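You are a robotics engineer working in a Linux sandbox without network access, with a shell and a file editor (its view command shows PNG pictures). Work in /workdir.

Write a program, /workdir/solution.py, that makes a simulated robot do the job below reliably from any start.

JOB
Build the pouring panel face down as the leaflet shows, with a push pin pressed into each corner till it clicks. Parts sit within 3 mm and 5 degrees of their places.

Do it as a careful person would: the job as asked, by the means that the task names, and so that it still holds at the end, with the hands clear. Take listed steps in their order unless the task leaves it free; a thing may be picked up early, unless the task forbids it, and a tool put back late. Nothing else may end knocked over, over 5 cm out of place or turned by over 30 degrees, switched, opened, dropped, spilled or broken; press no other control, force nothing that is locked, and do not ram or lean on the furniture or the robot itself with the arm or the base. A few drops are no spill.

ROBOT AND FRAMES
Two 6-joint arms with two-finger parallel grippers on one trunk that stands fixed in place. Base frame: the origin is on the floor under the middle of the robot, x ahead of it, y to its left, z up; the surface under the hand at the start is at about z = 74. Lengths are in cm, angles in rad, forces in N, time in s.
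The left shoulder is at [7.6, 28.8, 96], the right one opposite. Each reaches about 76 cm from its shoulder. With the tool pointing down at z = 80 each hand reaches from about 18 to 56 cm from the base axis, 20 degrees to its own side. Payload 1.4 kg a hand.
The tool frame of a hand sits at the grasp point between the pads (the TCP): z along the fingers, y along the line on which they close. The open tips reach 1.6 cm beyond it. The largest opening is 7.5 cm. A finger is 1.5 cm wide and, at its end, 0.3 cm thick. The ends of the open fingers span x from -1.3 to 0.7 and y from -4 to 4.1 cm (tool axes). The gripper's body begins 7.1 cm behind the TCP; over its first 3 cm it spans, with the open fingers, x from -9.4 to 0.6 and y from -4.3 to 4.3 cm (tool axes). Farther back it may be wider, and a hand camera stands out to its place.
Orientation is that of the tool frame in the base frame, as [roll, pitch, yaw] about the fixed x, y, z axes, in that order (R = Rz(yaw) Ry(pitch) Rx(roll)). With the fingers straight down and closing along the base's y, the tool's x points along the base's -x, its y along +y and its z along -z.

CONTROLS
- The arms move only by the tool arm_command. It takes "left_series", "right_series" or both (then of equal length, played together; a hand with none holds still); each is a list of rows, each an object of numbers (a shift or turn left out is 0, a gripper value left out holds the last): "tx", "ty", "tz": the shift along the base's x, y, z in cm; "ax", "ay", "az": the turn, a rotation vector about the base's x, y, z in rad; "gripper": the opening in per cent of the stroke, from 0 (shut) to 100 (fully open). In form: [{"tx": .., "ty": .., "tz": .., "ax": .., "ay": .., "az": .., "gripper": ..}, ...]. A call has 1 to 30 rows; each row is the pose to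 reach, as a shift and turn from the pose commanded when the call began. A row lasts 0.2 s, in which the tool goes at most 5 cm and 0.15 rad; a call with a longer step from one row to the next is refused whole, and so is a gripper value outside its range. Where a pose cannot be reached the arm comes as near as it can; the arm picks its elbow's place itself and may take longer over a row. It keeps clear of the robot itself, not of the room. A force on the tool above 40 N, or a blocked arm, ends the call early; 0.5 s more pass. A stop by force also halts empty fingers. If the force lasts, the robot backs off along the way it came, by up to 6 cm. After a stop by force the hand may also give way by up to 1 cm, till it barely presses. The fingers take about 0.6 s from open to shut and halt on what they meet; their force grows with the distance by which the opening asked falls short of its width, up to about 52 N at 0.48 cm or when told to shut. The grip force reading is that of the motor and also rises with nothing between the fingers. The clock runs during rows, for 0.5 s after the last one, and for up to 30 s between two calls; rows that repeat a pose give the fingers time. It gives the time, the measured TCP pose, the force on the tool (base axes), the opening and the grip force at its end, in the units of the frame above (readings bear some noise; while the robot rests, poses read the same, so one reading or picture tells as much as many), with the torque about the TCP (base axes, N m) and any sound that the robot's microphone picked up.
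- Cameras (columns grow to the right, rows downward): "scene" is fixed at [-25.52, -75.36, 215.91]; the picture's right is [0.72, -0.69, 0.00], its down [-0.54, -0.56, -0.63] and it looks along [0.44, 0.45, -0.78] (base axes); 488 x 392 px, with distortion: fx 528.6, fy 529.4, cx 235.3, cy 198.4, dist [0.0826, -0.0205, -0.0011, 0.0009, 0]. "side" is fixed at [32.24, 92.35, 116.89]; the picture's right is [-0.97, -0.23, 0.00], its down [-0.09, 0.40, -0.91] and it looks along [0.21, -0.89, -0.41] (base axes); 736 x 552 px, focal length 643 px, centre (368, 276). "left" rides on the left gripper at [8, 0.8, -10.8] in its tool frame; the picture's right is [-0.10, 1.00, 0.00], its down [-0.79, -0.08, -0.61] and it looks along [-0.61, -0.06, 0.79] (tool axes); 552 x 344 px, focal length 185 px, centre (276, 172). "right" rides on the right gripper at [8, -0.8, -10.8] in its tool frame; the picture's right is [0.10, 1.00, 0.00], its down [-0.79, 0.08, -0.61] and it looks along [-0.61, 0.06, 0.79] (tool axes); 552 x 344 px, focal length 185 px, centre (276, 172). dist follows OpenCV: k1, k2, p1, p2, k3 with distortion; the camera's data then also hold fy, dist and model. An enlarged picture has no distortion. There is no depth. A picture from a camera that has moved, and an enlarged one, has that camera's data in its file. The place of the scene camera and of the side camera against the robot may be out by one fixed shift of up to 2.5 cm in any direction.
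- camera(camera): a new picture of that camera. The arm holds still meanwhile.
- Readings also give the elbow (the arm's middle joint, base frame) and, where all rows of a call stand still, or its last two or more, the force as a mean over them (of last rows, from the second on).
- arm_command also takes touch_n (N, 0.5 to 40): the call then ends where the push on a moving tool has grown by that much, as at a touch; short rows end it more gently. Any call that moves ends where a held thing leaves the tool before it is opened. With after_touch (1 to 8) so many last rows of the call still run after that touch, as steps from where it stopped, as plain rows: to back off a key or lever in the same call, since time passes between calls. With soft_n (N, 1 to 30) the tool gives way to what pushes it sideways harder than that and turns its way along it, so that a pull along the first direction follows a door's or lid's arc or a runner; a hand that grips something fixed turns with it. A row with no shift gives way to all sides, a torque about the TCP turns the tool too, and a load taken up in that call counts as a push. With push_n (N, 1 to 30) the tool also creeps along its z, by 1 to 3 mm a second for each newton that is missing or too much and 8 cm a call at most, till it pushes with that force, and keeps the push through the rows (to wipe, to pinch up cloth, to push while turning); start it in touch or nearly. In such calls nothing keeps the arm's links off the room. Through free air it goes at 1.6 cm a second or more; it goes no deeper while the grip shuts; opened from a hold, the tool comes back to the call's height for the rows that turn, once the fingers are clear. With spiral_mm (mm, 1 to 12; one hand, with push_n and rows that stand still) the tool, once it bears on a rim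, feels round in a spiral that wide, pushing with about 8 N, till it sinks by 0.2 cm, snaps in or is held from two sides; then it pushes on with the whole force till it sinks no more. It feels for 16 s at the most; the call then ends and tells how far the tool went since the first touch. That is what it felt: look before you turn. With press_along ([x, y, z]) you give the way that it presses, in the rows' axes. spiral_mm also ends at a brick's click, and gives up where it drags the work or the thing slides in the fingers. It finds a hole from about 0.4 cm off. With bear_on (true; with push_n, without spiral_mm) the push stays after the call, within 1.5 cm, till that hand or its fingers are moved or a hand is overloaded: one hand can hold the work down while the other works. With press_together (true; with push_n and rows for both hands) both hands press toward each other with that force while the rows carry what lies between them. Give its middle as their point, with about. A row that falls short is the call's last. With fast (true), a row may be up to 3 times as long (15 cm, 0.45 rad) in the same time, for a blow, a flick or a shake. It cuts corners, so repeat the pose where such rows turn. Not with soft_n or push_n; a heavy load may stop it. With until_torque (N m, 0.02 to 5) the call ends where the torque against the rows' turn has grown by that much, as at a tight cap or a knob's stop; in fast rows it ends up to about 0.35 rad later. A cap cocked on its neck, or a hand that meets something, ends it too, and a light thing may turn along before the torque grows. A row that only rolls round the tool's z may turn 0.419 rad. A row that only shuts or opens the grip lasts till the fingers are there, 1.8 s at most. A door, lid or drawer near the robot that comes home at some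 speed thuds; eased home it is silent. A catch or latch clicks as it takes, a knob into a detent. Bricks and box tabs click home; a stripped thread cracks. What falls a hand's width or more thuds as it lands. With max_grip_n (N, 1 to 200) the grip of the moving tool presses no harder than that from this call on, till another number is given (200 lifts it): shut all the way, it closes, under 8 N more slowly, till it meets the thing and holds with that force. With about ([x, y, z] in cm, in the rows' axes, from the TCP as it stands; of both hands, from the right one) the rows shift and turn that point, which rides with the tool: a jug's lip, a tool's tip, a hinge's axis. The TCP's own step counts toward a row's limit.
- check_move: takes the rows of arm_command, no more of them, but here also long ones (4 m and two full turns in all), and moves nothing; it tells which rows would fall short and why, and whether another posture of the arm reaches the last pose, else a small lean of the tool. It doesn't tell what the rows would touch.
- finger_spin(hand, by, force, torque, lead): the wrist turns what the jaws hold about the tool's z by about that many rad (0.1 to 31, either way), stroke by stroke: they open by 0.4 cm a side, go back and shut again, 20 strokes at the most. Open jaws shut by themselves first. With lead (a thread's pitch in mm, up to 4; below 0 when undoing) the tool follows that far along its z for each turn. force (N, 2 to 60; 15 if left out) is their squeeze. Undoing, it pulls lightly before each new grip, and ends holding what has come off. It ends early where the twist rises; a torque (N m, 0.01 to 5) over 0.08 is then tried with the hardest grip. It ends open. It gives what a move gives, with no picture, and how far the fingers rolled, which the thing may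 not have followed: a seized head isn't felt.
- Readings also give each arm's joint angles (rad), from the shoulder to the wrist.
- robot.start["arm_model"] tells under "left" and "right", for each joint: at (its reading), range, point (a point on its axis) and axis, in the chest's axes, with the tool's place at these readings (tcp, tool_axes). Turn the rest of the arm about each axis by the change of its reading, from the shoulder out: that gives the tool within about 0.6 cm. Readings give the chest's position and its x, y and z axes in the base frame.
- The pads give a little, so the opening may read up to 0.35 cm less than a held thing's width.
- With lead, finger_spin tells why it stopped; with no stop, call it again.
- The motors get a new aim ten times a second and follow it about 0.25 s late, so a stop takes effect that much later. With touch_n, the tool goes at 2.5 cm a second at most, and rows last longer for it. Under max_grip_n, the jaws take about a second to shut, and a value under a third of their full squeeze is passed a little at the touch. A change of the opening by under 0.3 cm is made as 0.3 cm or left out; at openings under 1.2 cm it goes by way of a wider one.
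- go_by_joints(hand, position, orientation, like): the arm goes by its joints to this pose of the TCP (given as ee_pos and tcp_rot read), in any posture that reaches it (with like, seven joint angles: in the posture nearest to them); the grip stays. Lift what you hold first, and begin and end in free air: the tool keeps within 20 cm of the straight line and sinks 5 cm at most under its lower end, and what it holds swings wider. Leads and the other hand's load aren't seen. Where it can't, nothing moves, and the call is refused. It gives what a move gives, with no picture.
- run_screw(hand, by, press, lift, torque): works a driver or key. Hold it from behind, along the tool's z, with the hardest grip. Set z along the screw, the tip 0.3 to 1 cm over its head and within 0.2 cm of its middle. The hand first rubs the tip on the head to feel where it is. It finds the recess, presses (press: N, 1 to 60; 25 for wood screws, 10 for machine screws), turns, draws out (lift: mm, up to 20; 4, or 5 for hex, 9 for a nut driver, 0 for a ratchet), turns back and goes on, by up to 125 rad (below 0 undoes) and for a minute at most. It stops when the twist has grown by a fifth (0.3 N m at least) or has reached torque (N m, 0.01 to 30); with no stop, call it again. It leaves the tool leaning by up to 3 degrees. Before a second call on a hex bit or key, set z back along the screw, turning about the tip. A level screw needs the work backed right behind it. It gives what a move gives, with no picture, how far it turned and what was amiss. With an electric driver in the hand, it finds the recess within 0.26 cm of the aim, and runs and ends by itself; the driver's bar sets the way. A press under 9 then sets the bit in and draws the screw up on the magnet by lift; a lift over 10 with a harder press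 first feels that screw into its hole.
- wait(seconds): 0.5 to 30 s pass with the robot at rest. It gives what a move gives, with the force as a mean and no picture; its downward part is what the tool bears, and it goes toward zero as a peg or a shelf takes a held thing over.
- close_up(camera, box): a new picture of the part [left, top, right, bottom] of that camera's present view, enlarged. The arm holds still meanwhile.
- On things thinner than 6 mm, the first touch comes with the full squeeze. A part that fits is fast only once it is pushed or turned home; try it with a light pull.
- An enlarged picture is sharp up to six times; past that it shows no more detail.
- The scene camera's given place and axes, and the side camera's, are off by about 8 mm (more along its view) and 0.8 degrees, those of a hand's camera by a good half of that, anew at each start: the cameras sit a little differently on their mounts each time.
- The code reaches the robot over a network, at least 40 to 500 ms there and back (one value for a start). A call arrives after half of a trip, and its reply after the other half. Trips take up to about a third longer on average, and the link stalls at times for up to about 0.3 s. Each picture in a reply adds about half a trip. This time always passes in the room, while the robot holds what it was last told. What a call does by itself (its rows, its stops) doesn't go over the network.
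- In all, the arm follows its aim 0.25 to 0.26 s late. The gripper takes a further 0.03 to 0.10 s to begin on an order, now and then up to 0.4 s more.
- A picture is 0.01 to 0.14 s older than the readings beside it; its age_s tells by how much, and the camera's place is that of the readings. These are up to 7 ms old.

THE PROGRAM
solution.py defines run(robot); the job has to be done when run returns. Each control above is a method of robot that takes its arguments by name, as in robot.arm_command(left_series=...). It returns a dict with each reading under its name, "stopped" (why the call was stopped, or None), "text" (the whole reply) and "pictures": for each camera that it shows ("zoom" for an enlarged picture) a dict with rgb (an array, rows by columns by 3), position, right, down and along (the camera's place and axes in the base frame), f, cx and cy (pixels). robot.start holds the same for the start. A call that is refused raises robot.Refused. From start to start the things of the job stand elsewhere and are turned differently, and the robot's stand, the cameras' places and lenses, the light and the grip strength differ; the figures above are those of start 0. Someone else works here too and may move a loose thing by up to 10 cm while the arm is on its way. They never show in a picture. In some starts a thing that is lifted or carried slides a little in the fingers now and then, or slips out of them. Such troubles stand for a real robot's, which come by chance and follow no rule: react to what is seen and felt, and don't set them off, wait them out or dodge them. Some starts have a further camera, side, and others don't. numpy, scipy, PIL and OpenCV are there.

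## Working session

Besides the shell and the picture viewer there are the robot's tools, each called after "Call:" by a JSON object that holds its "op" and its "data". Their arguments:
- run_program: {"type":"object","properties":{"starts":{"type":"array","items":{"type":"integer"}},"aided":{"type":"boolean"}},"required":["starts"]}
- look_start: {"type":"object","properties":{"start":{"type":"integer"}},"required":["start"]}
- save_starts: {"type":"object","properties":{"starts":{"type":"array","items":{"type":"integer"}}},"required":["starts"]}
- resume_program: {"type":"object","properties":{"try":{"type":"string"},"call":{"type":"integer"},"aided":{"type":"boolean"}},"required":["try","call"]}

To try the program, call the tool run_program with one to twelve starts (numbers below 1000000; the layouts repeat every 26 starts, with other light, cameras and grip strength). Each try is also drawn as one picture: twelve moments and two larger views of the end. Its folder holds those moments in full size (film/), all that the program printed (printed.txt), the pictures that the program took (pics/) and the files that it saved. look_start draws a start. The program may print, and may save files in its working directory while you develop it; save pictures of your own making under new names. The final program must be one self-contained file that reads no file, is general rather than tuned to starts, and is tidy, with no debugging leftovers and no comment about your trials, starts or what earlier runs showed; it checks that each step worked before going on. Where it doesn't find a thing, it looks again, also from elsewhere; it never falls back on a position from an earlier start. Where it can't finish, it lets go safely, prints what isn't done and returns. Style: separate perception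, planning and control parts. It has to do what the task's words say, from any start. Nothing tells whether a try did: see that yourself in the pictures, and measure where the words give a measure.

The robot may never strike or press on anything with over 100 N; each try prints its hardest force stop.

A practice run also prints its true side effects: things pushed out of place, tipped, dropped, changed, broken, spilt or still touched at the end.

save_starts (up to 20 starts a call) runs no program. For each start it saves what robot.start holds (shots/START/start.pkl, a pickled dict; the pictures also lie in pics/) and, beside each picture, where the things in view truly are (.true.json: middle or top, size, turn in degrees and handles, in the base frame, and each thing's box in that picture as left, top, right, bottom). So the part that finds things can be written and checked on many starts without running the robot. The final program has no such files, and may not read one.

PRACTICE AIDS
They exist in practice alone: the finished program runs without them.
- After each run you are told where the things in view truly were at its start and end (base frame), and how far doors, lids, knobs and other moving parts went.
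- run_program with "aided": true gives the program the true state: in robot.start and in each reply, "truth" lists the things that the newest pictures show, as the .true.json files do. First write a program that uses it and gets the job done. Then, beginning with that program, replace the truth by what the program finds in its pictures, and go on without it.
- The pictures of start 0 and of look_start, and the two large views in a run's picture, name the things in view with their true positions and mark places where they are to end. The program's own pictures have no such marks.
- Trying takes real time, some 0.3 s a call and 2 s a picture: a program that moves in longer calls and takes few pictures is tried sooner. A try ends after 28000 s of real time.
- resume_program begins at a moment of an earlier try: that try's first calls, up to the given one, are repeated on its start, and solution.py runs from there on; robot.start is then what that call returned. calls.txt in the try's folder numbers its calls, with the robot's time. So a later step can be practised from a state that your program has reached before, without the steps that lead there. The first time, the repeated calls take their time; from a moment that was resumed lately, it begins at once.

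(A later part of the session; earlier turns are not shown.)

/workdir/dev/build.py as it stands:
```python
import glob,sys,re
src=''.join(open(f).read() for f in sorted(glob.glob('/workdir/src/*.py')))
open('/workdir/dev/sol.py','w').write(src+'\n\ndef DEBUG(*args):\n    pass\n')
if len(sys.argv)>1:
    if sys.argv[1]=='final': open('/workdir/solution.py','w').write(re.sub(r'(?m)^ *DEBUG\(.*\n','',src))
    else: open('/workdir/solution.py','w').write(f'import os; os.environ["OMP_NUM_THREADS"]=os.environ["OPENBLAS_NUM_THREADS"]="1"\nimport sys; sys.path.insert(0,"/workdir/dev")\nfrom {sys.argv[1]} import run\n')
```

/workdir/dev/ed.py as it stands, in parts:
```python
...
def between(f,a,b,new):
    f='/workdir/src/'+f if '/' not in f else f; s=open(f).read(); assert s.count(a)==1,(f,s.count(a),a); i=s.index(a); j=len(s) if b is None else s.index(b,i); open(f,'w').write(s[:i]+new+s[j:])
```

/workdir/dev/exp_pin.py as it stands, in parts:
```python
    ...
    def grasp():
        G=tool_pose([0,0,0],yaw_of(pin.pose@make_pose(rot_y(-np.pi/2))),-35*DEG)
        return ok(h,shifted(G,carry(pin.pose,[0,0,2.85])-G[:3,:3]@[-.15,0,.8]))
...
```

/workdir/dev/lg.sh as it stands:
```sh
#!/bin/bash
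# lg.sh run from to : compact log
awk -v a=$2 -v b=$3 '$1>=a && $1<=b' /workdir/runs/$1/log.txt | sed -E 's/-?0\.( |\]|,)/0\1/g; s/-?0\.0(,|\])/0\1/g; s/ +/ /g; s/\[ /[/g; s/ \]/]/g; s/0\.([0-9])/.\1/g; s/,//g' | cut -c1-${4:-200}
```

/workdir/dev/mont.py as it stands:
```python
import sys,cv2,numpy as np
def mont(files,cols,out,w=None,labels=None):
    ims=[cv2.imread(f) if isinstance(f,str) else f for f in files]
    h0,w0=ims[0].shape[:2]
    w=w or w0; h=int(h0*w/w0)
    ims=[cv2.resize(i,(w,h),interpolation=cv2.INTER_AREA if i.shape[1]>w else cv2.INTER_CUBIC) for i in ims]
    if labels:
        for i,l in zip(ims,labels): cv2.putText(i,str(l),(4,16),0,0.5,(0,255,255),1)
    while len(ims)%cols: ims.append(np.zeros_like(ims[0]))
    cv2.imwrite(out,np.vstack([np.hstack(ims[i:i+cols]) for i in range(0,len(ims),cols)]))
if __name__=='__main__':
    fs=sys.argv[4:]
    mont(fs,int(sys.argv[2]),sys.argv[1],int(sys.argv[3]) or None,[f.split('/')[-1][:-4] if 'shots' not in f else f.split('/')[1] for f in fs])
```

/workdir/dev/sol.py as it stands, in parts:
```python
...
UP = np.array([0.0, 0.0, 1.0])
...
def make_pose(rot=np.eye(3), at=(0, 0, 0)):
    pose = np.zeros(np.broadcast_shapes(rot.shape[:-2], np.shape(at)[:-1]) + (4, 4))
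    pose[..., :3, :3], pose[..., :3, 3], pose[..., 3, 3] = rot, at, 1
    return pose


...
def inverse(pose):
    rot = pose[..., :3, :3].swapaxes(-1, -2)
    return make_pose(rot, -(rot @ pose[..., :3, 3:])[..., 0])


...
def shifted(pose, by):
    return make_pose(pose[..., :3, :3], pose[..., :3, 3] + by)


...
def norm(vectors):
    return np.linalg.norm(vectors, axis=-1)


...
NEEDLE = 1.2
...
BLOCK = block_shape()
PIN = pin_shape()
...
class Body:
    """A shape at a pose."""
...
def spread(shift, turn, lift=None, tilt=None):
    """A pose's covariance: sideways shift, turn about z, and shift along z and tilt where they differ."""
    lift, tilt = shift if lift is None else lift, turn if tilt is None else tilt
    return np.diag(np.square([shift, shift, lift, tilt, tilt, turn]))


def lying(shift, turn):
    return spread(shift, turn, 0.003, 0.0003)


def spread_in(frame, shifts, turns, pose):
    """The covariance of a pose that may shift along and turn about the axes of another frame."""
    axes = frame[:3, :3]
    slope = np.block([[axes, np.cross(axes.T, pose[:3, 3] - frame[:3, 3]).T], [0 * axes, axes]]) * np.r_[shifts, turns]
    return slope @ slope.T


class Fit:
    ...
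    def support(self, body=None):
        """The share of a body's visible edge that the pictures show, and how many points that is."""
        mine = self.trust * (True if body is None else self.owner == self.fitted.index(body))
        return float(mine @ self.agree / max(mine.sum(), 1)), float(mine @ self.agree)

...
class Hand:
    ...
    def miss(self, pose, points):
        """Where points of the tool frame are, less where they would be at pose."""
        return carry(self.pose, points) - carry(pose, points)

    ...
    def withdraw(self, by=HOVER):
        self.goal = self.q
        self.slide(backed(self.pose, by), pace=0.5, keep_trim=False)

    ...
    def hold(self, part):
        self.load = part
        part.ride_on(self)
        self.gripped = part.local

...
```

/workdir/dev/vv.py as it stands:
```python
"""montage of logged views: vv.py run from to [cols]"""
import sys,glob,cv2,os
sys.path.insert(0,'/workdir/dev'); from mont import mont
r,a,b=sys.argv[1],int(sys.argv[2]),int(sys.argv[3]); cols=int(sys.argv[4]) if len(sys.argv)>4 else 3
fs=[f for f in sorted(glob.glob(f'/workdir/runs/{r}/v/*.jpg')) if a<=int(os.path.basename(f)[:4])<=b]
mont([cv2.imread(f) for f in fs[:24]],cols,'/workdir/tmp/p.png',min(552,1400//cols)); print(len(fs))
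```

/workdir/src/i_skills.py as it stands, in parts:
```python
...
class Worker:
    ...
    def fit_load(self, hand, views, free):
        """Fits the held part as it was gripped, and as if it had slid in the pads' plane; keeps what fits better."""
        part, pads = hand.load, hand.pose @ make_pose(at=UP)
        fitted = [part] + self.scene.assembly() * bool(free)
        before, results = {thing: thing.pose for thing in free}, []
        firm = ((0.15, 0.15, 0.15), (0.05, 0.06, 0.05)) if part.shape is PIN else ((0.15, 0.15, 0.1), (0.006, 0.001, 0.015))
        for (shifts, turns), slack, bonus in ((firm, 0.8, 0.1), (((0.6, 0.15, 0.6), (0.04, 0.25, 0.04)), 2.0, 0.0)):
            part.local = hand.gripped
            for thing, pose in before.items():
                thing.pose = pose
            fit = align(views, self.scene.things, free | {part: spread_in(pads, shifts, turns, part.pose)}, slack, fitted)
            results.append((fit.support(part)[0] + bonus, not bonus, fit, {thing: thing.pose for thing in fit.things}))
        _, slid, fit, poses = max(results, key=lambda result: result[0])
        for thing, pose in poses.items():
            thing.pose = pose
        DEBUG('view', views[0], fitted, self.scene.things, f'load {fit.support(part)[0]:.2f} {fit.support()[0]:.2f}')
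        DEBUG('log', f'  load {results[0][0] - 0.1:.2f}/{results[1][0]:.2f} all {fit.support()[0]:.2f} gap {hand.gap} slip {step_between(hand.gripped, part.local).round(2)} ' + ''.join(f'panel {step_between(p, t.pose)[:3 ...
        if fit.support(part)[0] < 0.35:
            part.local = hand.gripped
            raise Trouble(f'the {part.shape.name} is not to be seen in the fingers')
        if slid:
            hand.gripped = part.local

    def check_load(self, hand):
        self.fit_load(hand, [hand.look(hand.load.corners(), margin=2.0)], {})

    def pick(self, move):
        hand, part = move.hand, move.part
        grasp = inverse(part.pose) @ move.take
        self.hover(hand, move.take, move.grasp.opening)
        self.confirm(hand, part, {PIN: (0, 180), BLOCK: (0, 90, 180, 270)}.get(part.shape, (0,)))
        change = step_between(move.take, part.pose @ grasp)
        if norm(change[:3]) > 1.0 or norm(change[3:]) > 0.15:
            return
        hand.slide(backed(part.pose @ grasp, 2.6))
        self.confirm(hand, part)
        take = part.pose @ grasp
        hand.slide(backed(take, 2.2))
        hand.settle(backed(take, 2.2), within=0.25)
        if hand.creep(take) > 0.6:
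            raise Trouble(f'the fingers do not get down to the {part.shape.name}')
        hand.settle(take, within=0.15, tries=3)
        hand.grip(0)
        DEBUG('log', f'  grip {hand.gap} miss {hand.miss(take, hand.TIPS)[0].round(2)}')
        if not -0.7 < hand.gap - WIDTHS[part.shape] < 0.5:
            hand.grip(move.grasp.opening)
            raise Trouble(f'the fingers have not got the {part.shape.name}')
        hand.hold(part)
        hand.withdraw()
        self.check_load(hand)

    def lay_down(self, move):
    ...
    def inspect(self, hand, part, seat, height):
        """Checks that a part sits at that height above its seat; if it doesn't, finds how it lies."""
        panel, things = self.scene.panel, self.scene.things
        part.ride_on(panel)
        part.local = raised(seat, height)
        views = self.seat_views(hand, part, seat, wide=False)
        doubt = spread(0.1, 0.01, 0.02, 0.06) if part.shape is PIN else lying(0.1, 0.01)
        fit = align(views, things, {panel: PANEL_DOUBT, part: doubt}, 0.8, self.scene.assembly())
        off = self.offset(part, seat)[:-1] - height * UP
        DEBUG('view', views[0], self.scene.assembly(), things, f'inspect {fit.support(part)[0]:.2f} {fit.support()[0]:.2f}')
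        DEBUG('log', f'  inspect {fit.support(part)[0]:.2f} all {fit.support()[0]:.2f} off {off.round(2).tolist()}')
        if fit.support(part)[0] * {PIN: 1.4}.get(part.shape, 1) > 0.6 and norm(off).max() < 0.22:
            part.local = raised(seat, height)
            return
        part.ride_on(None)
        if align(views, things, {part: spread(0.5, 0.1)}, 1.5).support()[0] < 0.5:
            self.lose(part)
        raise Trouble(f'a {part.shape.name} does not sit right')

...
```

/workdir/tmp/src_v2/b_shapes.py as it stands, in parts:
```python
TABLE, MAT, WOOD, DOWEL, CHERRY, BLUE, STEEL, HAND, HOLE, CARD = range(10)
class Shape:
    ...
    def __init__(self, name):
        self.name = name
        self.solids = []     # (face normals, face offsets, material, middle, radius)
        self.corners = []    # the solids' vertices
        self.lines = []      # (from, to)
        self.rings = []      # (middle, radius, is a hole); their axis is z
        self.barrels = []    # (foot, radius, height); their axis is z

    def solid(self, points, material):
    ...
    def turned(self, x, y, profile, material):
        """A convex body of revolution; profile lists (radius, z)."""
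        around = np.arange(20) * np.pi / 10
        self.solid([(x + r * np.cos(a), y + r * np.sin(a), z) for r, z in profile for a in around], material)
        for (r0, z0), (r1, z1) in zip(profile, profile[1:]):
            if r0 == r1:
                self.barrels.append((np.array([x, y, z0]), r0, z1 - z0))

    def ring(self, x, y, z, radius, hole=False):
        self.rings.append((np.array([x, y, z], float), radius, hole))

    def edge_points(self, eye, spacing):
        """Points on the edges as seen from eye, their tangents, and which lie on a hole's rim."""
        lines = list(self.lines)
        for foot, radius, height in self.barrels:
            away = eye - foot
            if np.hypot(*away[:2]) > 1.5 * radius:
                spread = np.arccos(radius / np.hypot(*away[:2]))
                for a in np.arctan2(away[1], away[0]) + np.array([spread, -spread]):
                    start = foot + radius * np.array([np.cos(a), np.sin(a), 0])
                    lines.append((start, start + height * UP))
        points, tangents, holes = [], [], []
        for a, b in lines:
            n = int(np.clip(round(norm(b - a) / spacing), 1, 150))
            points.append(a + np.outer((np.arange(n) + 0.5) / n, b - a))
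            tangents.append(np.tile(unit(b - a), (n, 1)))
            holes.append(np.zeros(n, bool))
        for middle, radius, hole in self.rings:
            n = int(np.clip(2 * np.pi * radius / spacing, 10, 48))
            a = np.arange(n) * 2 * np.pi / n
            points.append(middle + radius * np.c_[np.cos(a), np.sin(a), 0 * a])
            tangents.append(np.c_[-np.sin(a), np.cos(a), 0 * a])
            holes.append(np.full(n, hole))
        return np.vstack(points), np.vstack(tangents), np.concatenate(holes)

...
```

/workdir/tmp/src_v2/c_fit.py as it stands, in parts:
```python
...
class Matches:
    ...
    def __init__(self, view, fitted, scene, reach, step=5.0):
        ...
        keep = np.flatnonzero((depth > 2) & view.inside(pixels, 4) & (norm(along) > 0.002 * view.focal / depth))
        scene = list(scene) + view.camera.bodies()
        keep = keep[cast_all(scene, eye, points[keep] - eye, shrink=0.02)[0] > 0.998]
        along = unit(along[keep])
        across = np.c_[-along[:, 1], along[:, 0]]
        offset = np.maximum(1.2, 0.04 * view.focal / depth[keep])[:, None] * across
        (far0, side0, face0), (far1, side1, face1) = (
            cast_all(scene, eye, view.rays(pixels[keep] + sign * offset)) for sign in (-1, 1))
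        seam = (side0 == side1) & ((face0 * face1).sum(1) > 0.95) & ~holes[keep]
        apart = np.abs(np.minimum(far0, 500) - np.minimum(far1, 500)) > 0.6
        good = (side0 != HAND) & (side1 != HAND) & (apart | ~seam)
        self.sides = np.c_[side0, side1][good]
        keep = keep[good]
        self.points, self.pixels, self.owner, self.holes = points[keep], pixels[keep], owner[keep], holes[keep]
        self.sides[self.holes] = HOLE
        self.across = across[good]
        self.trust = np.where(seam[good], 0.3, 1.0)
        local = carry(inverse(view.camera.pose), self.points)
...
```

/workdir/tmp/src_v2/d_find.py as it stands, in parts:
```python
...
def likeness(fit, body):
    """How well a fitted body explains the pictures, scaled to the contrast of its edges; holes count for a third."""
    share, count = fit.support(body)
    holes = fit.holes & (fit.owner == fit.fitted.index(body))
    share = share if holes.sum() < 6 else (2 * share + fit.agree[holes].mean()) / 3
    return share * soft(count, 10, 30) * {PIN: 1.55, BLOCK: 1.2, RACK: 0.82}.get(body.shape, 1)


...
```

Call:
{"op": "resume_program", "data": {"try": "026_start4", "call": 551}}

```text
start 4: the program ran to its end; ended at 1518 s after 187 calls; force stops 0; side effects: none; picture: runs/027_start4/film.png
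truly, at the start (base frame, cm): long bar middle [39.5, 32.9, 75.0], turned -1.0 degrees; short bar middle [40.1, -9.3, 75.0], turned -4.0 degrees; long bar middle [47.7, 40.0, 75.0], turned -168.0 degrees; short bar middle [41.1, -15.1, 75.0], turned 1.0 degrees; corner block middle [56.4, 50.3, 74.9], turned 140.0 degrees; corner block middle [29.3, 56.9, 74.9], turned -168.0 degrees; corner block middle [41.8, -28.8, 74.9], turned 16.0 degrees; corner block middle [52.6, -33.5, 74.9], turned 76.0 degrees; blue push pin middle [37.8, -6.6, 75.2], turned -104.0 degrees; blue push pin middle [53.5, -23.0, 75.4], turned 163.0 degrees; blue push pin middle [56.7, -2.4, 75.2], turned 166.0 degrees; blue push pin middle [69.8, -22.9, 75.2], turned -9.0 degrees; birch panel middle [42.0, 12.0, 75.9], turned -90.0 degrees
truly, at the end (base frame, cm): long bar middle [50.9, 12.0, 75.9], turned -90.0 degrees; short bar middle [41.9, 23.5, 75.9], turned 0.0 degrees; long bar middle [33.0, 12.0, 75.9], turned 90.0 degrees; short bar middle [41.8, 0.5, 75.9], turned 0.0 degrees; corner block middle [34.5, 21.9, 76.4], turned 90.0 degrees; corner block middle [49.3, 21.9, 76.4], turned 0.0 degrees; corner block middle [34.5, 2.1, 76.4], turned 180.0 degrees; corner block middle [49.3, 2.0, 76.4], turned -90.0 degrees; blue push pin middle [38.1, -5.1, 75.2], turned -100.0 degrees; blue push pin middle [53.5, -23.0, 75.4], turned 163.0 degrees; blue push pin middle [50.8, 0.5, 79.4], turned 56.0 degrees; blue push pin middle [69.8, -22.9, 75.2], turned -9.0 degrees
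LEFT [0, 0, 0, 4] real 172 troubles ['627:a push pin does not sit right']
```

```bash
cd /workdir && dev/lg.sh 027_start4 0 2000 170; python3 dev/vv.py 027_start4 551 740 4
```

```text
 551 pick push pin left cost 1.6 from [57. -3. 75.] to [51. 0 77.] relay False q [.3 1.04 1.21 .58 .38 -1.19]
 554 confirm .97 moved [-.08 -.1 -.05 0 0 -.01]
 556 confirm .99 moved [.02 0 .03 -.01 0 0]
 570 grip 1.85 miss [.12 -.25 .12]
 572 load .49/.43 all .49 gap 1.85 slip [.29 .08 .23 -.06 -.02 .12] 
 572 mount push pin left cost .1 from [56. -3. 80] to [51. 0 77.] relay False q [.3 1.15 .96 .93 .41 -1.45]
 576 load .44/.47 all .77 gap 1.85 slip [.3 .13 .24 -.06 -.01 .11] panel [-.03 .04 .05]
 580 load .46/.40 all .74 gap 1.85 slip [.31 .14 .23 -.06 0 .12] panel [-.03 .04 -.02]
 592 entry [[.17 .12 1.59]]
 595 down [[.32 -.1 1.2]]
 599 load .39/.39 all .73 gap 1.85 slip [.15 .14 .4 -.03 0 .06] panel [.02 0 .04]
 604 entry [[.06 0 1.51]]
 607 down [[0 -.08 1.22]]
 613 load .45/.48 all .74 gap 1.85 slip [.34 .14 .16 -.06 .02 .12] panel [-.01 -.05 -.01]
 617 entry [[0 .07 1.44]]
 620 down [[-.01 .03 .94]]
 621 load .42/.47 all .74 gap 1.85 slip [.37 .12 .09 -.05 .03 .12] panel [0 .02 -.09]
 621 seen [[-.01 .1 1.03]]
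 625 inspect .52 all .74 off [[-.07 -.11 .03]]
 625 press
 627 inspect .62 all .78 off [[.22 .09 .04]]
 627 TROUBLE a push pin does not sit right
 627 pick push pin left cost .1 from [51. 0 80] to [51. 23. 77.] relay False q [.35 .57 2.21 -.48 2.25 .58]
 629 confirm 1.05 moved [-.11 -.08 -.06 .03 -.02 -2.82]
 629 pick push pin right cost .1 from [51. 0 80] to [51. 23. 77.] relay False q [.94 1.28 .79 .05 1.92 .21]
 632 confirm 1.05 moved [0 .1 -.13 0 0 2.93]
 632 pick push pin left cost .1 from [51. 0 79.] to [51. 23. 77.] relay False q [.35 .57 2.21 -.48 2.25 .58]
 635 confirm 1.05 moved [-.07 -.08 .06 0 -.01 -3.1]
 635 pick push pin right cost .1 from [51. 0 79.] to [51. 23. 77.] relay False q [.94 1.28 .79 .05 1.92 .21]
 638 confirm .97 moved [.04 .11 -.05 0 0 2.71]
 638 pick push pin left cost .8 from [51. 0 79.] to [51. 23. 77.] relay False q [.33 .56 2.17 -.38 2.22 .61]
 641 confirm 1.07 moved [-.01 -.11 .01 0 0 -2.89]
 641 pick push pin right cost .1 from [51. 0 79.] to [51. 23. 77.] relay False q [.94 1.28 .79 .05 1.92 .21]
 644 confirm .86 moved [-.11 .14 -.03 0 -.01 -3.11]
 644 pick push pin left cost .1 from [51. 0 79.] to [51. 23. 77.] relay False q [.35 .57 2.21 -.48 2.25 .58]
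 647 confirm 1.03 moved [.09 -.15 .05 0 -.01 -2.87]
 647 pick push pin right cost .1 from [51. 0 79.] to [51. 23. 77.] relay False q [.94 1.28 .79 .05 1.92 .21]
 650 confirm 1.06 moved [.04 .12 -.06 0 0 2.99]
 650 pick push pin left cost .1 from [51. 0 79.] to [51. 23. 77.] relay False q [.35 .57 2.21 -.48 2.25 .58]
 653 confirm .98 moved [-.01 -.09 .08 0 -.01 -2.79]
 653 pick push pin right cost .1 from [51. 0 79.] to [51. 23. 77.] relay False q [.94 1.28 .79 .05 1.92 .21]
 656 confirm 1.03 moved [.11 .12 -.1 0 .01 2.73]
 656 pick push pin left cost .1 from [51. 0 79.] to [51. 23. 77.] relay False q [.35 .57 2.21 -.48 2.25 .58]
 659 confirm 1.01 moved [-.17 -.13 .09 0 -.01 -2.97]
 659 pick push pin right cost .1 from [51. 0 79.] to [51. 23. 77.] relay False q [.94 1.28 .79 .05 1.92 .21]
 662 confirm .98 moved [.06 .1 -.07 0 0 2.8]
 662 pick push pin left cost .1 from [51. 0 79.] to [51. 23. 77.] relay False q [.35 .57 2.21 -.48 2.25 .58]
 665 confirm 1.01 moved [-.02 -.14 .04 0 0 -2.57]
 665 pick push pin right cost .1 from [51. 0 79.] to [51. 23. 77.] relay False q [.94 1.28 .79 .05 1.92 .21]
 668 confirm 1.03 moved [.11 .18 -.05 0 .01 2.78]
 668 pick push pin left cost .1 from [51. 0 79.] to [51. 23. 77.] relay False q [.35 .57 2.21 -.48 2.25 .58]
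 671 confirm .99 moved [-.13 -.15 .08 0 -.01 -3.]
 671 pick push pin right cost .1 from [51. 0 79.] to [51. 23. 77.] relay False q [.94 1.28 .79 .05 1.92 .21]
 674 confirm 1.05 moved [.05 .15 -.06 0 .01 2.96]
 674 pick push pin left cost .1 from [51. 0 79.] to [51. 23. 77.] relay False q [.35 .57 2.21 -.48 2.25 .58]
 677 confirm 1.05 moved [-.04 -.13 .05 0 0 -3.07]
 677 pick push pin right cost .1 from [51. 0 79.] to [51. 23. 77.] relay False q [.94 1.28 .79 .05 1.92 .21]
 680 confirm .90 moved [0 .09 -.05 0 0 2.58]
 680 pick push pin left cost 1.8 from [51. 0 79.] to [51. 23. 77.] relay False q [.35 .57 2.21 -.48 2.25 .58]
 683 confirm 1.00 moved [.02 -.1 .01 0 0 -2.5]
 683 pick push pin right cost .1 from [51. 0 79.] to [51. 23. 77.] relay False q [.94 1.28 .79 .05 1.92 .21]
 686 confirm .99 moved [.01 .11 -.02 0 0 2.72]
 686 pick push pin left cost .6 from [51. 0 79.] to [51. 23. 77.] relay False q [.35 .57 2.21 -.48 2.25 .58]
 689 confirm 1.03 moved [-.03 -.12 .05 0 0 -2.87]
 689 pick push pin right cost .1 from [51. 0 79.] to [51. 23. 77.] relay False q [.94 1.28 .79 .05 1.92 .21]
 692 confirm .85 moved [-.04 .17 -.05 0 0 2.97]
 692 pick push pin left cost .2 from [51. 0 79.] to [51. 23. 77.] relay False q [.35 .57 2.21 -.48 2.25 .58]
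 695 confirm 1.01 moved [.08 -.16 .02 0 -.01 -2.72]
 695 pick push pin right cost .1 from [51. 0 79.] to [51. 23. 77.] relay False q [.94 1.28 .79 .05 1.92 .21]
 698 confirm 1.06 moved [.03 .12 0 0 0 2.97]
 698 pick push pin left cost .1 from [51. 0 79.] to [51. 23. 77.] relay False q [.35 .57 2.21 -.48 2.25 .58]
 701 confirm .99 moved [-.08 -.09 .01 0 -.01 -2.99]
 701 pick push pin right cost .1 from [51. 0 79.] to [51. 23. 77.] relay False q [.94 1.28 .79 .05 1.92 .21]
 704 confirm 1.06 moved [.06 .13 -.02 0 .01 2.87]
 704 pick push pin left cost .1 from [51. 0 79.] to [51. 23. 77.] relay False q [.35 .57 2.21 -.48 2.25 .58]
 707 confirm 1.00 moved [-.04 -.13 .03 0 0 -2.99]
 707 pick push pin right cost .1 from [51. 0 79.] to [51. 23. 77.] relay False q [.94 1.28 .79 .05 1.92 .21]
 710 confirm .94 moved [.03 .09 -.03 0 0 2.64]
 710 pick push pin left cost 1.3 from [51. 0 79.] to [51. 23. 77.] relay False q [.35 .57 2.21 -.48 2.25 .58]
 713 confirm 1.06 moved [-.01 -.1 .04 0 0 -2.63]
 713 pick push pin right cost .1 from [51. 0 79.] to [51. 23. 77.] relay False q [.94 1.28 .79 .05 1.92 .21]
 716 confirm .98 moved [-.02 .1 -.05 0 0 2.84]
 716 pick push pin left cost .6 from [51. 0 79.] to [51. 23. 77.] relay False q [.35 .57 2.21 -.48 2.25 .58]
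 719 confirm 1.04 moved [.01 -.08 .07 0 0 -2.85]
 719 pick push pin right cost .1 from [51. 0 79.] to [51. 23. 77.] relay False q [.94 1.28 .79 .05 1.92 .21]
 722 confirm .99 moved [.01 .08 -.03 0 0 2.86]
 722 pick push pin left cost .6 from [51. 0 79.] to [51. 23. 77.] relay False q [.35 .57 2.21 -.48 2.25 .58]
 725 confirm 1.05 moved [0 -.1 .03 0 0 -2.76]
 725 pick push pin right cost .1 from [51. 0 79.] to [51. 23. 77.] relay False q [.94 1.28 .79 .05 1.92 .21]
 728 confirm 1.06 moved [.01 .08 -.07 0 0 2.97]
 728 pick push pin left cost .1 from [51. 0 79.] to [51. 23. 77.] relay False q [.35 .57 2.21 -.48 2.25 .58]
 731 confirm 1.03 moved [-.02 -.07 .06 0 0 -2.87]
 731 pick push pin right cost .1 from [51. 0 79.] to [51. 23. 77.] relay False q [.94 1.28 .79 .05 1.92 .21]
 734 confirm 1.02 moved [.05 .11 -.05 0 0 2.9]
 734 pick push pin left cost .1 from [51. 0 79.] to [51. 23. 77.] relay False q [.35 .57 2.21 -.48 2.25 .58]
 737 confirm .97 moved [-.1 -.1 .06 0 0 -3.04]
47
```

View /workdir/tmp/p.png

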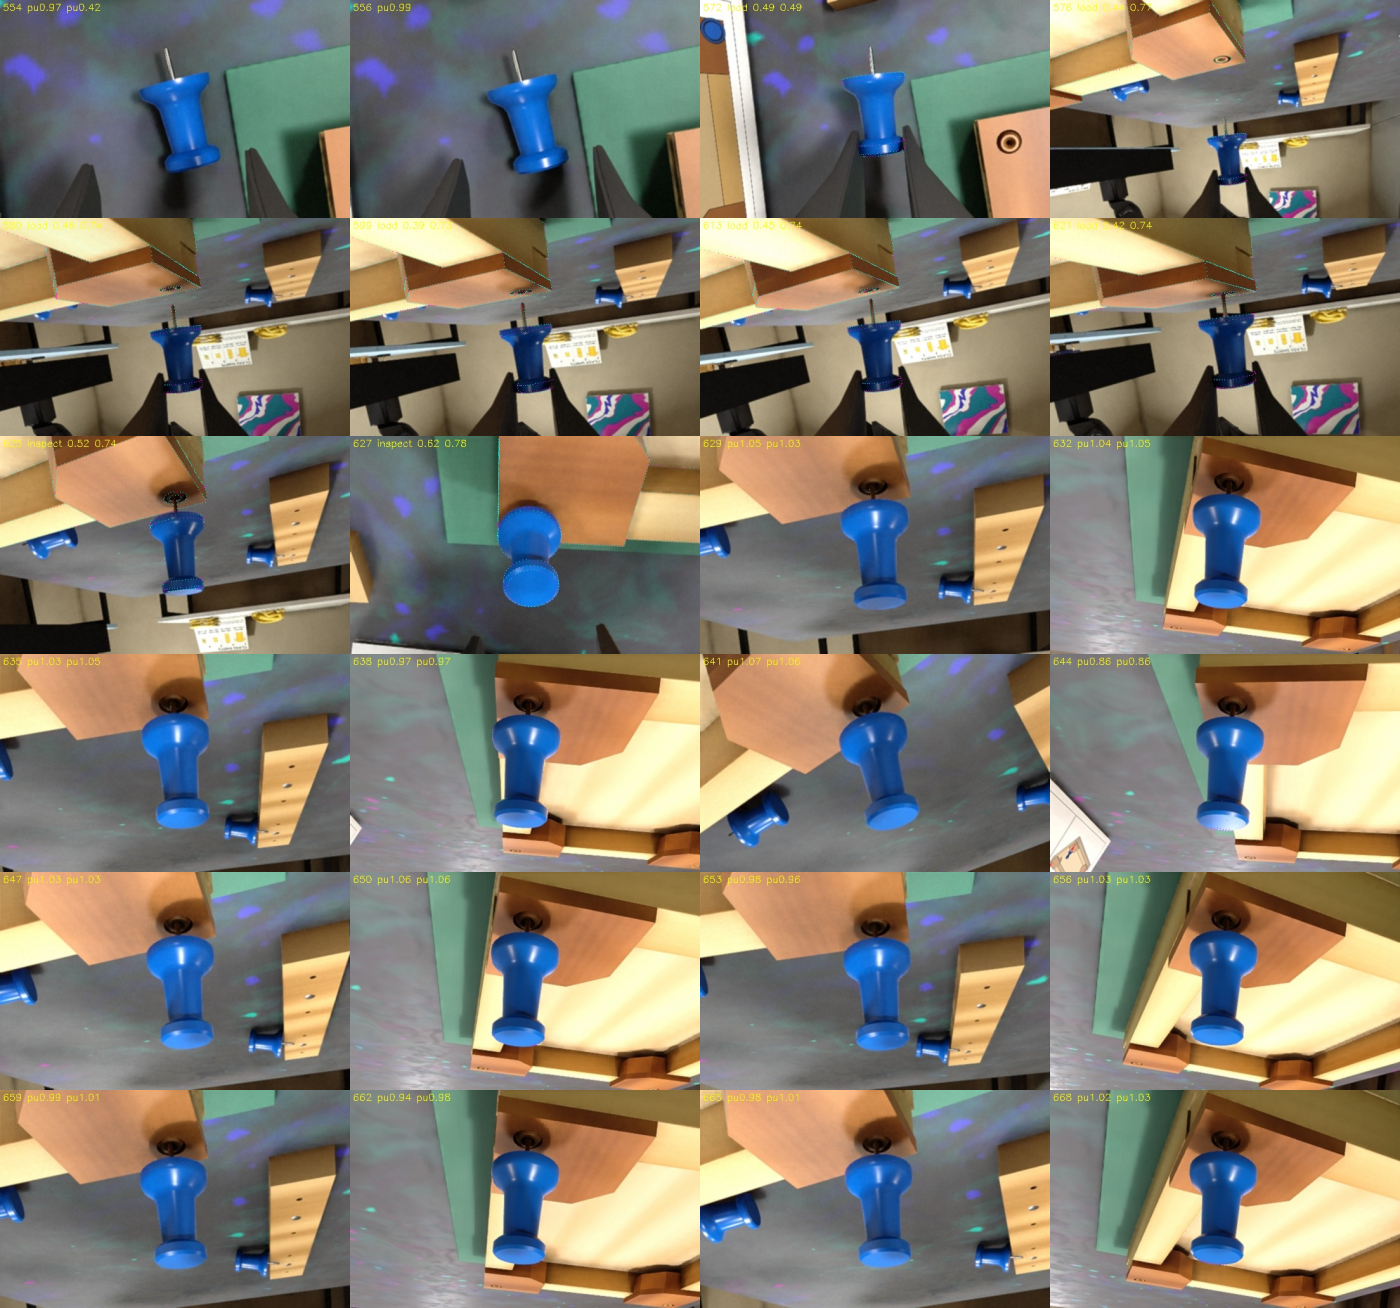

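```bash
cd /workdir && cat dev/big.py; cat dev/replay.py; cat dev/xp.py | head -40; ls runs/027_start4/pics | head -20
```

```text
"""big.py run checkpoint call[,call..] scale [l t r b]: replays and draws those calls' fits large"""
import sys; sys.path.insert(0,'/workdir/dev')
import replay,exp_job as E
from xp import *
calls=[int(c) for c in sys.argv[3].split(',')]; sc=float(sys.argv[4]); box=[int(int(v)*sc) for v in sys.argv[5:9]]; out=[]
def pic(view,fitted,things,label):
    if E.R.n in calls:
        im=viz.draw(view,fitted,things,sc); m=cv2.resize(view.cover(view.camera.bodies()),im.shape[1::-1],interpolation=0)
        im[cv2.morphologyEx(m,cv2.MORPH_GRADIENT,np.ones((2,2)))>0]=(0,0,255)
        if box: im=im[box[1]:box[3],box[0]:box[2]].copy()
        cv2.putText(im,f'{E.R.n} {label}',(4,16),0,.5,(0,255,255),1); out.append(im)
E.pic=pic; job=replay.open_at(sys.argv[1],int(sys.argv[2]),max(calls))
try: job.build()
except KeyboardInterrupt: pass
cv2.imwrite('/workdir/tmp/p.png',np.hstack(out))
"""replay.py run checkpoint last_call : re-runs the job offline on recorded replies (output in runs/replay)"""
import sys,os,shutil; sys.path.insert(0,'/workdir/dev')
import exp_job as E
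from xp import *
def replies(run):
    R={}; f=open(f'/workdir/runs/{run}/replies.pkl','rb')
    while True:
        try: n,k,o=pickle.load(f); R[n]=(k,o)
        except EOFError: return R
@functools.lru_cache(None)
def files(run):
    import glob
    F=sorted((f for f in glob.glob(f'/workdir/runs/{run}/pics/*.png') if not os.path.basename(f).startswith('000')),key=lambda f:int(os.path.basename(f).split('_')[0]))
    L=[n for n,(k,o) in replies(run).items() if o['pictures']]; return dict(zip(L[::-1],F[::-1]))
def rgb(run,n,name): return cv2.imread(files(run)[n])[...,::-1].copy()
class Fake:
    Refused=Exception
    def __init__(s,run,n,last):
        s.run,s.n,s.last,s.R=run,n,last,replies(run); p=f'/workdir/runs/{run}/start.pkl'; s.start=pickle.load(open(p,'rb')) if os.path.exists(p) else None
    def __getattr__(s,k):
        def f(**a):
            s.n+=1
            if s.n>s.last or s.n not in s.R or s.R[s.n][0]!=k: print('replay ends at',s.n,k); raise KeyboardInterrupt
            o=s.R[s.n][1]; return {**o,'pictures':{n:{**p,'rgb':rgb(s.run,s.n,n)} for n,p in o['pictures'].items()}}
        return f
def open_at(run,n,last=10**6):
    shutil.rmtree('/workdir/runs/replay',ignore_errors=True); os.makedirs('/workdir/runs/replay'); os.chdir('/workdir/runs/replay')
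    E.R=E.Proxy(Fake(run,n,last)); E.R.n=n; E.MAXTR=99
    return E.load_state(f'/workdir/runs/{run}/st/{n}.pkl',E.R) if n else Job(E.R)
if __name__=='__main__':
    n=int(sys.argv[2]); job=open_at(sys.argv[1],n,int(sys.argv[3]))
    try:
        if not n: job.survey.begin()
        job.build()
    except KeyboardInterrupt: pass
    print(open('log.txt').read())
"""helpers for experiments"""
import sys; sys.path.insert(0,'/workdir/dev')
from sol import *
import sol,pickle,viz,time
from mont import mont
np.set_printoptions(suppress=True,linewidth=200,precision=2)
IMS=[]
def show(view,fitted,scene,label=''):
    im=viz.draw(view,fitted,scene); im=cv2.resize(im,(552,344)); cv2.putText(im,str(label),(4,16),0,.5,(0,255,255),1); IMS.append(im)
def save(name="m.png",cols=3): IMS and mont(list(IMS),cols,name,1400//cols)
def hands(robot,start):
    A=pickle.load(open('/workdir/tmp/arms.pkl','rb')); H={}
    base=pickle.load(open(f'/workdir/shots/{start}/start.pkl','rb')); now=robot.start; robot.start=base
    for n in ('left','right'):
        H[n]=h=Hand(robot,n); h.arm.errors=A[start,n].errors; h.note(now); h.aim=h.goal=h.q
    return H
def park(h): h.follow([h.arm.solve(tool_pose([22,-52*h.arm.side,100],-.9*h.arm.side))])
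def go(h,M,**k): h.follow([h.arm.motors_for(M)],**k)
def side(robot,pt,w=4,cam='side',label=''):
    p=robot.start['pictures'][cam] if cam in robot.start.get('pictures',{}) else robot.camera(camera=cam)['pictures'][cam]
    v=View(p,Camera(picture_pose(p))); u,d=v.project(np.array(pt,float)); s=max(w*v.focal/d,v.size[0]/24)
    b=np.r_[np.clip(u-[s,s*.623],0,v.size-1),np.clip(u+[s,s*.623],0,v.size-1)]
    z=robot.close_up(camera=cam,box=[int(x) for x in b])['pictures']['zoom']; im=cv2.resize(z['rgb'][...,::-1].copy(),(552,344)); cv2.putText(im,str(label),(4,16),0,.5,(0,255,255),1); IMS.append(im)
def rep(h,tag=''):
    r=h.reply; extra=[l for l in r['text'].split('\n') if not l.startswith(('left_','right_','clock','chest')) and 'allow a turn' not in l]
    print(tag,'pos',h.pose[:3,3],'gap',h.gap,'grip',r[h.name+'_finger_force'],'F',r[h.name+'_force'],'lag',(h.aim-h.q)*1000,extra)
KP=np.array([80,80,75,10,10,10.])
def jac(h): return step_between(h.arm.frames(h.q)[-1],h.arm.frames(h.q+1e-4*np.eye(6))[-1])/1e-4
def lag_for(h,F,at=None):
    r=(np.zeros(3) if at is None else h.pose[:3,:3]@at)/100; F=np.array(F,float)
    return jac(h)@np.r_[F/100,np.cross(r,F)]/KP
def sync(h,M):
    q=h.arm.motors_for(M); P=h.arm.frames(q)[-1]
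    h.note(h.robot.go_by_joints(hand=h.name,position=list(map(float,P[:3,3])),orientation=list(map(float,Rotation.from_matrix(P[:3,:3]).as_euler('xyz'))),like=list(map(float,np.insert(q,2,0))))); h.aim=h.goal=q
def ok(h,M):
    assert np.isfinite(strain(h.arm,M)),h.arm.motors_for(M); return M
def inhand(h,pin,scene,cov,label,draw=True):
    v=h.look(pin.corners(),margin=1.5); f=Fit([v],[pin],scene,{pin:cov},reach=30,guesses=100)
    if draw: show(v,[pin],scene,label)
    g=inverse(h.pose)@pin.pose; print(label,'support',np.array(f.support()),'head in tool',carry(g,[0,0,2.85]),'angle',round(np.degrees(np.arctan2(g[0,2],-g[2,2])),1),'root',pin.pose[:3,3],'axis',pin.pose[:3,2]); return g
605_zoom.json
605_zoom.png
608_zoom.json
608_zoom.png
610_zoom.json
610_zoom.png
626_zoom.json
626_zoom.png
630_zoom.json
630_zoom.png
631_zoom.json
631_zoom.png
635_zoom.json
635_zoom.png
654_zoom.json
654_zoom.png
669_zoom.json
669_zoom.png
677_zoom.json
677_zoom.png
```

```bash
cd /workdir && export OMP_NUM_THREADS=1 OPENBLAS_NUM_THREADS=1; ls runs/027_start4/st | head -5; python3 dev/big.py 027_start4 551 572,599,613 2.6 200 40 375 330
```

```text
551.pkl
572.pkl
625.pkl
627.pkl
629.pkl
replay ends at 614 arm_command
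```

View /workdir/tmp/p.png

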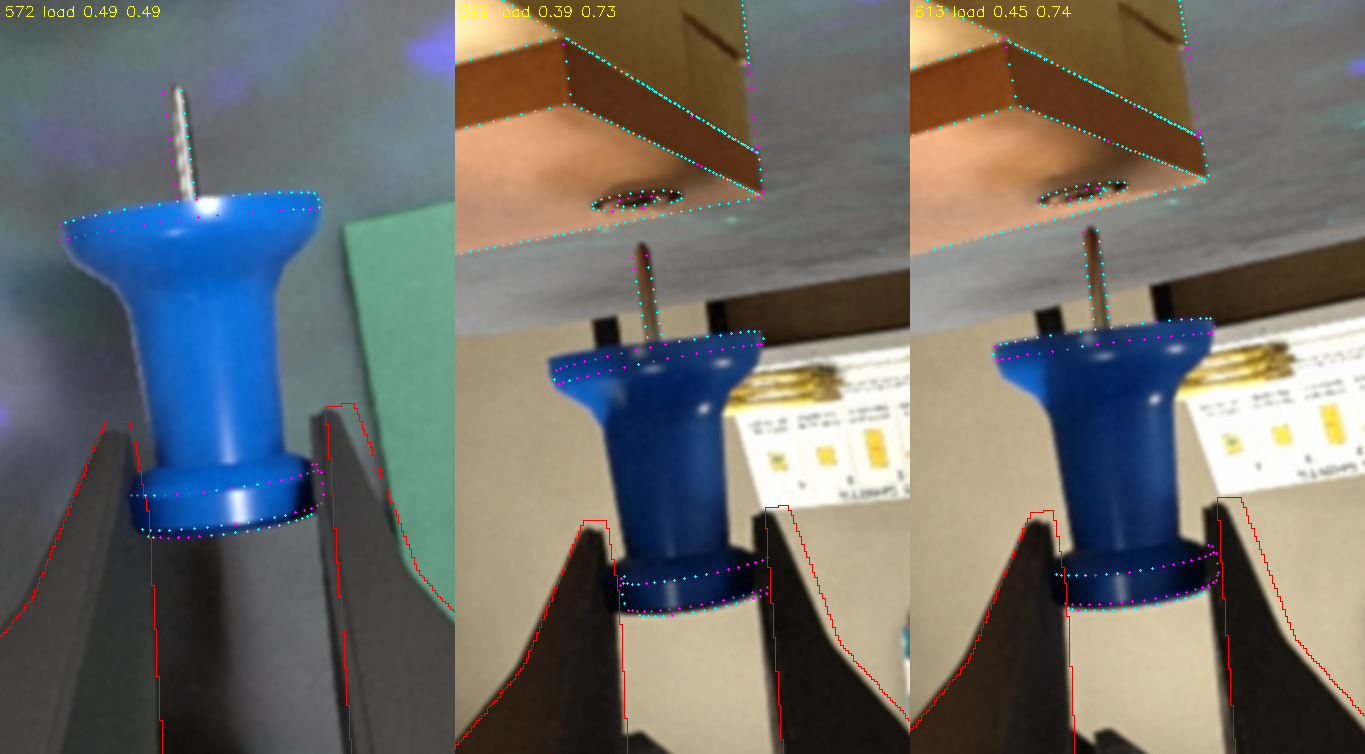

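```bash
cd /workdir && cat > tmp/e.py <<'EOF'
import sys; sys.path.insert(0,'/workdir/dev'); from ed import *
sub('b_shapes.py',"        self.barrels = []    # (foot, radius, height); their axis is z\n","        self.cones = []      # (x, y, lower (radius, z), upper (radius, z))\n")
between('b_shapes.py',"        for (r0, z0), (r1, z1) in zip(profile, profile[1:]):","    def ring(",'''        self.cones += [(x, y, *pair) for pair in zip(profile, profile[1:])]

''')
between('b_shapes.py',"        for foot, radius, height in self.barrels:","        points, tangents, holes = [], [], []",'''        for x, y, (r0, z0), (r1, z1) in self.cones:
            away = eye - (x, y, z0)
            cosine = (r0 + (r1 - r0) / (z1 - z0) * away[2]) / max(norm(away[:2]), 1e-6)
            if abs(cosine) < 0.9:
                for a in np.arctan2(away[1], away[0]) + np.arccos(cosine) * np.array([1, -1]):
                    lines.append(np.array([(x + r * np.cos(a), y + r * np.sin(a), z) for r, z in ((r0, z0), (r1, z1))]))
''')
sub('c_fit.py',"        seam = (side0 == side1) & ((face0 * face1).sum(1) > 0.95) & ~holes[keep]\n","        seam = (side0 == side1) & (((face0 * face1).sum(1) > 0.95) | (side0 == BLUE)) & ~holes[keep]\n")
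EOF
python3 tmp/e.py && python3 dev/build.py && export OMP_NUM_THREADS=1 OPENBLAS_NUM_THREADS=1 && python3 dev/big.py 027_start4 551 572,599,613 2.6 200 40 375 330; dev/lg.sh replay 0 700 150; ls dev
```

```text
replay ends at 580 arm_command
 551 pick push pin left cost 1.6 from [57. -3. 75.] to [51. 0 77.] relay False q [.3 1.04 1.21 .58 .38 -1.19]
 554 confirm 1.24 moved [-.04 -.1 -.07 .01 0 0]
 556 confirm 1.22 moved [.02 0 .02 0 0 -.01]
 570 grip 1.85 miss [.11 -.27 .14]
 572 load .72/.71 all .72 gap 1.85 slip [.27 .11 .26 -.07 -.03 .13] 
 572 mount push pin left cost .1 from [56. -3. 80] to [51. 0 77.] relay False q [.3 1.14 .96 .93 .43 -1.45]
 576 load .74/.75 all .82 gap 1.85 slip [.25 .14 .34 -.07 -.02 .13] panel [-.03 .04 .05]
__pycache__
big.py
build.py
calfull.py
dims.py
ed.py
errmodel.py
exp_cal.py
exp_dims.py
exp_fric.py
exp_job.py
exp_pin.py
exp_pin2.py
exp_pin3.py
exp_port.py
exp_press.py
exp_rec.py
exp_servo.py
fitcal.py
insp.py
k0.py
layouts.py
lg.sh
maxtr.txt
mont.py
plansim.py
plot.py
recs.py
replay.py
resume.txt
sol.py
viz.py
vv.py
xp.py
```

View /workdir/tmp/p.png

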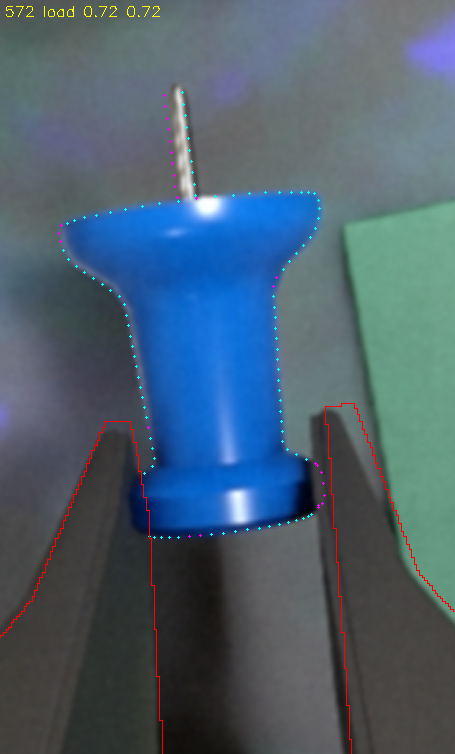

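```bash
cd /workdir && cat > tmp/e.py <<'EOF'
import sys; sys.path.insert(0,'/workdir/dev'); from ed import *
sub('i_skills.py','''        hand.hold(part)
        hand.withdraw()
        self.check_load(hand)
''','''        squared = Body(part.shape, take @ inverse(move.grasp.pose))
        part.pose = shifted(squared.pose, (part.middle - squared.middle) * UP + hand.miss(take, UP) @ take[:3, 1] * take[:3, 1])
        hand.hold(part)
        hand.withdraw()
        self.check_load(hand)
''')
sub('i_skills.py',"((0.15, 0.15, 0.15), (0.05, 0.06, 0.05)) if part.shape is PIN","((0.25, 0.15, 0.25), (0.04, 0.05, 0.04)) if part.shape is PIN")
sub('i_skills.py',"doubt = spread(0.1, 0.01, 0.02, 0.06) if part.shape is PIN else lying(0.1, 0.01)","tip = part.pose @ make_pose(at=-NEEDLE * UP)\n        doubt = spread_in(tip, (0.05, 0.05, 0.03), (0.08, 0.08, 0.01), part.pose) if part.shape is PIN else lying(0.1, 0.01)")
sub('i_skills.py',"fit.support(part)[0] * {PIN: 1.4}.get(part.shape, 1) > 0.6 and","fit.support(part)[0] > 0.55 and")
sub('d_find.py',"{PIN: 1.55, BLOCK: 1.2,","{PIN: 1.2, BLOCK: 1.2,")
EOF
python3 tmp/e.py && python3 dev/build.py exp_job; echo 2 > dev/maxtr.txt
```

```text
(no output)
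```

Call:
{"op": "resume_program", "data": {"try": "026_start4", "call": 551}}

```text
start 4: the program ran to its end; ended at 1083 s after 123 calls; force stops 0; side effects: none; picture: runs/028_start4/film.png
truly, at the start (base frame, cm): long bar middle [39.5, 32.9, 75.0], turned -1.0 degrees; short bar middle [40.1, -9.3, 75.0], turned -4.0 degrees; long bar middle [47.7, 40.0, 75.0], turned -168.0 degrees; short bar middle [41.1, -15.1, 75.0], turned 1.0 degrees; corner block middle [56.4, 50.3, 74.9], turned 140.0 degrees; corner block middle [29.3, 56.9, 74.9], turned -168.0 degrees; corner block middle [41.8, -28.8, 74.9], turned 16.0 degrees; corner block middle [52.6, -33.5, 74.9], turned 76.0 degrees; blue push pin middle [37.8, -6.6, 75.2], turned -104.0 degrees; blue push pin middle [53.5, -23.0, 75.4], turned 163.0 degrees; blue push pin middle [56.7, -2.4, 75.2], turned 166.0 degrees; blue push pin middle [69.8, -22.9, 75.2], turned -9.0 degrees; birch panel middle [42.0, 12.0, 75.9], turned -90.0 degrees
truly, at the end (base frame, cm): long bar middle [50.7, 12.0, 75.9], turned -91.0 degrees; short bar middle [41.7, 23.6, 75.9], turned 0.0 degrees; long bar middle [32.7, 12.1, 75.9], turned 89.0 degrees; short bar middle [41.5, 0.5, 75.9], turned -1.0 degrees; corner block middle [34.4, 22.0, 76.4], turned 90.0 degrees; corner block middle [49.1, 21.9, 76.4], turned -1.0 degrees; corner block middle [34.2, 2.2, 76.4], turned 179.0 degrees; corner block middle [48.8, 2.1, 76.4], turned -88.0 degrees; blue push pin middle [38.1, -5.1, 75.2], turned -100.0 degrees; blue push pin middle [53.5, -23.0, 75.4], turned 163.0 degrees; blue push pin middle [49.9, 0.5, 79.1], turned 180.0 degrees; blue push pin middle [69.8, -22.9, 75.2],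 turned -9.0 degrees; birch panel middle [41.7, 12.0, 75.9], turned -91.0 degrees; panel leaflet middle [75.7, 9.1, 87.3], turned -98.0 degrees
LEFT [0, 0, 0, 4] real 87 troubles ['662:the left arm was stopped: stoppe', '673:the fingers do not get down to t']
```

```bash
cd /workdir && dev/lg.sh 028_start4 0 2000 230; python3 dev/vv.py 028_start4 551 740 4
```

```text
 551 pick push pin left cost 1.6 from [57. -3. 75.] to [51. 0 77.] relay False q [.3 1.04 1.21 .58 .38 -1.19]
 554 confirm .95 moved [-.04 -.08 -.04 .01 0 0]
 556 confirm .96 moved [-.01 .01 -.02 -.01 0 -.01]
 570 grip 1.88 miss [-.2 -.23 .16]
 572 load .72/.69 all .72 gap 1.88 slip [.09 -.61 .27 .08 -.03 -.15] 
 572 mount push pin left cost .1 from [56. -3. 80] to [51. 0 77.] relay False q [.82 .95 1.4 .29 2.55 .85]
 575 load .60/.60 all .77 gap 1.88 slip [.17 -.59 .21 .07 .05 -.14] panel [-.04 .11 .01]
 579 load .50/.47 all .76 gap 1.88 slip [.09 -.58 .3 .07 0 -.14] panel [.02 -.01 .07]
 583 entry [[-.01 0 1.37]]
 586 down [[.32 -.27 1.11]]
 587 load .53/.44 all .77 gap 1.88 slip [.07 -.59 .34 .07 -.01 -.14] panel [-.01 .03 -.01]
 587 seen [[.32 -.32 1.17]]
 593 load .56/.50 all .77 gap 1.88 slip [.08 -.58 .33 .07 -.01 -.14] panel [.06 .02 .04]
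 602 entry [[.03 .04 1.54]]
 604 down [[.16 -.23 1.66]]
 607 load .55/.47 all .76 gap 1.88 slip [.06 -.57 .36 .07 -.01 -.13] panel [-.02 0 -.03]
 613 entry [[-.06 .11 1.46]]
 615 down [[.32 -.28 1.64]]
 620 load .59/.47 all .78 gap 1.88 slip [.07 -.55 .35 .07 -.02 -.13] panel [-.02 -.03 .02]
 629 entry [[.03 -.08 1.56]]
 632 down [[.08 0 .97]]
 633 load .52/.37 all .77 gap 1.88 slip [.07 -.49 .4 .06 -.03 -.11] panel [-.02 .01 -.04]
 633 seen [[.03 .05 1.06]]
 637 inspect .57 all .78 off [[.04 .07 .09]]
 637 press
 639 inspect .75 all .87 off [[.05 .06 .08]]
 654 grip .0
 655 press .0 [.52 .01 .92] 
 656 press 4.0 [.79 -.02 .01] 
 657 press 8.0 [.84 .17 -.52] 
 658 press 12.0 [.98 .69 -1.63] 
 659 press 16.0 [1.09 .78 -2.15] 
 660 press 2.0 [1.18 .87 -2.61] 
 661 press 24.0 [1.21 .98 -3.04] 
 662 ! None | stopped in row 7 (left hand): the arm was blocked (hand on something outside); the commanded pose is now the measured one
 662 TROUBLE the left arm was stopped: stopped in row 7 (left hand): the arm was blocked (hand on something outside); the commanded pose is now the measured one
 663 press
 666 inspect .70 all .69 off [[-.03 .06 .07]]
 673 TROUBLE the fingers do not get down to the pin
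13
```

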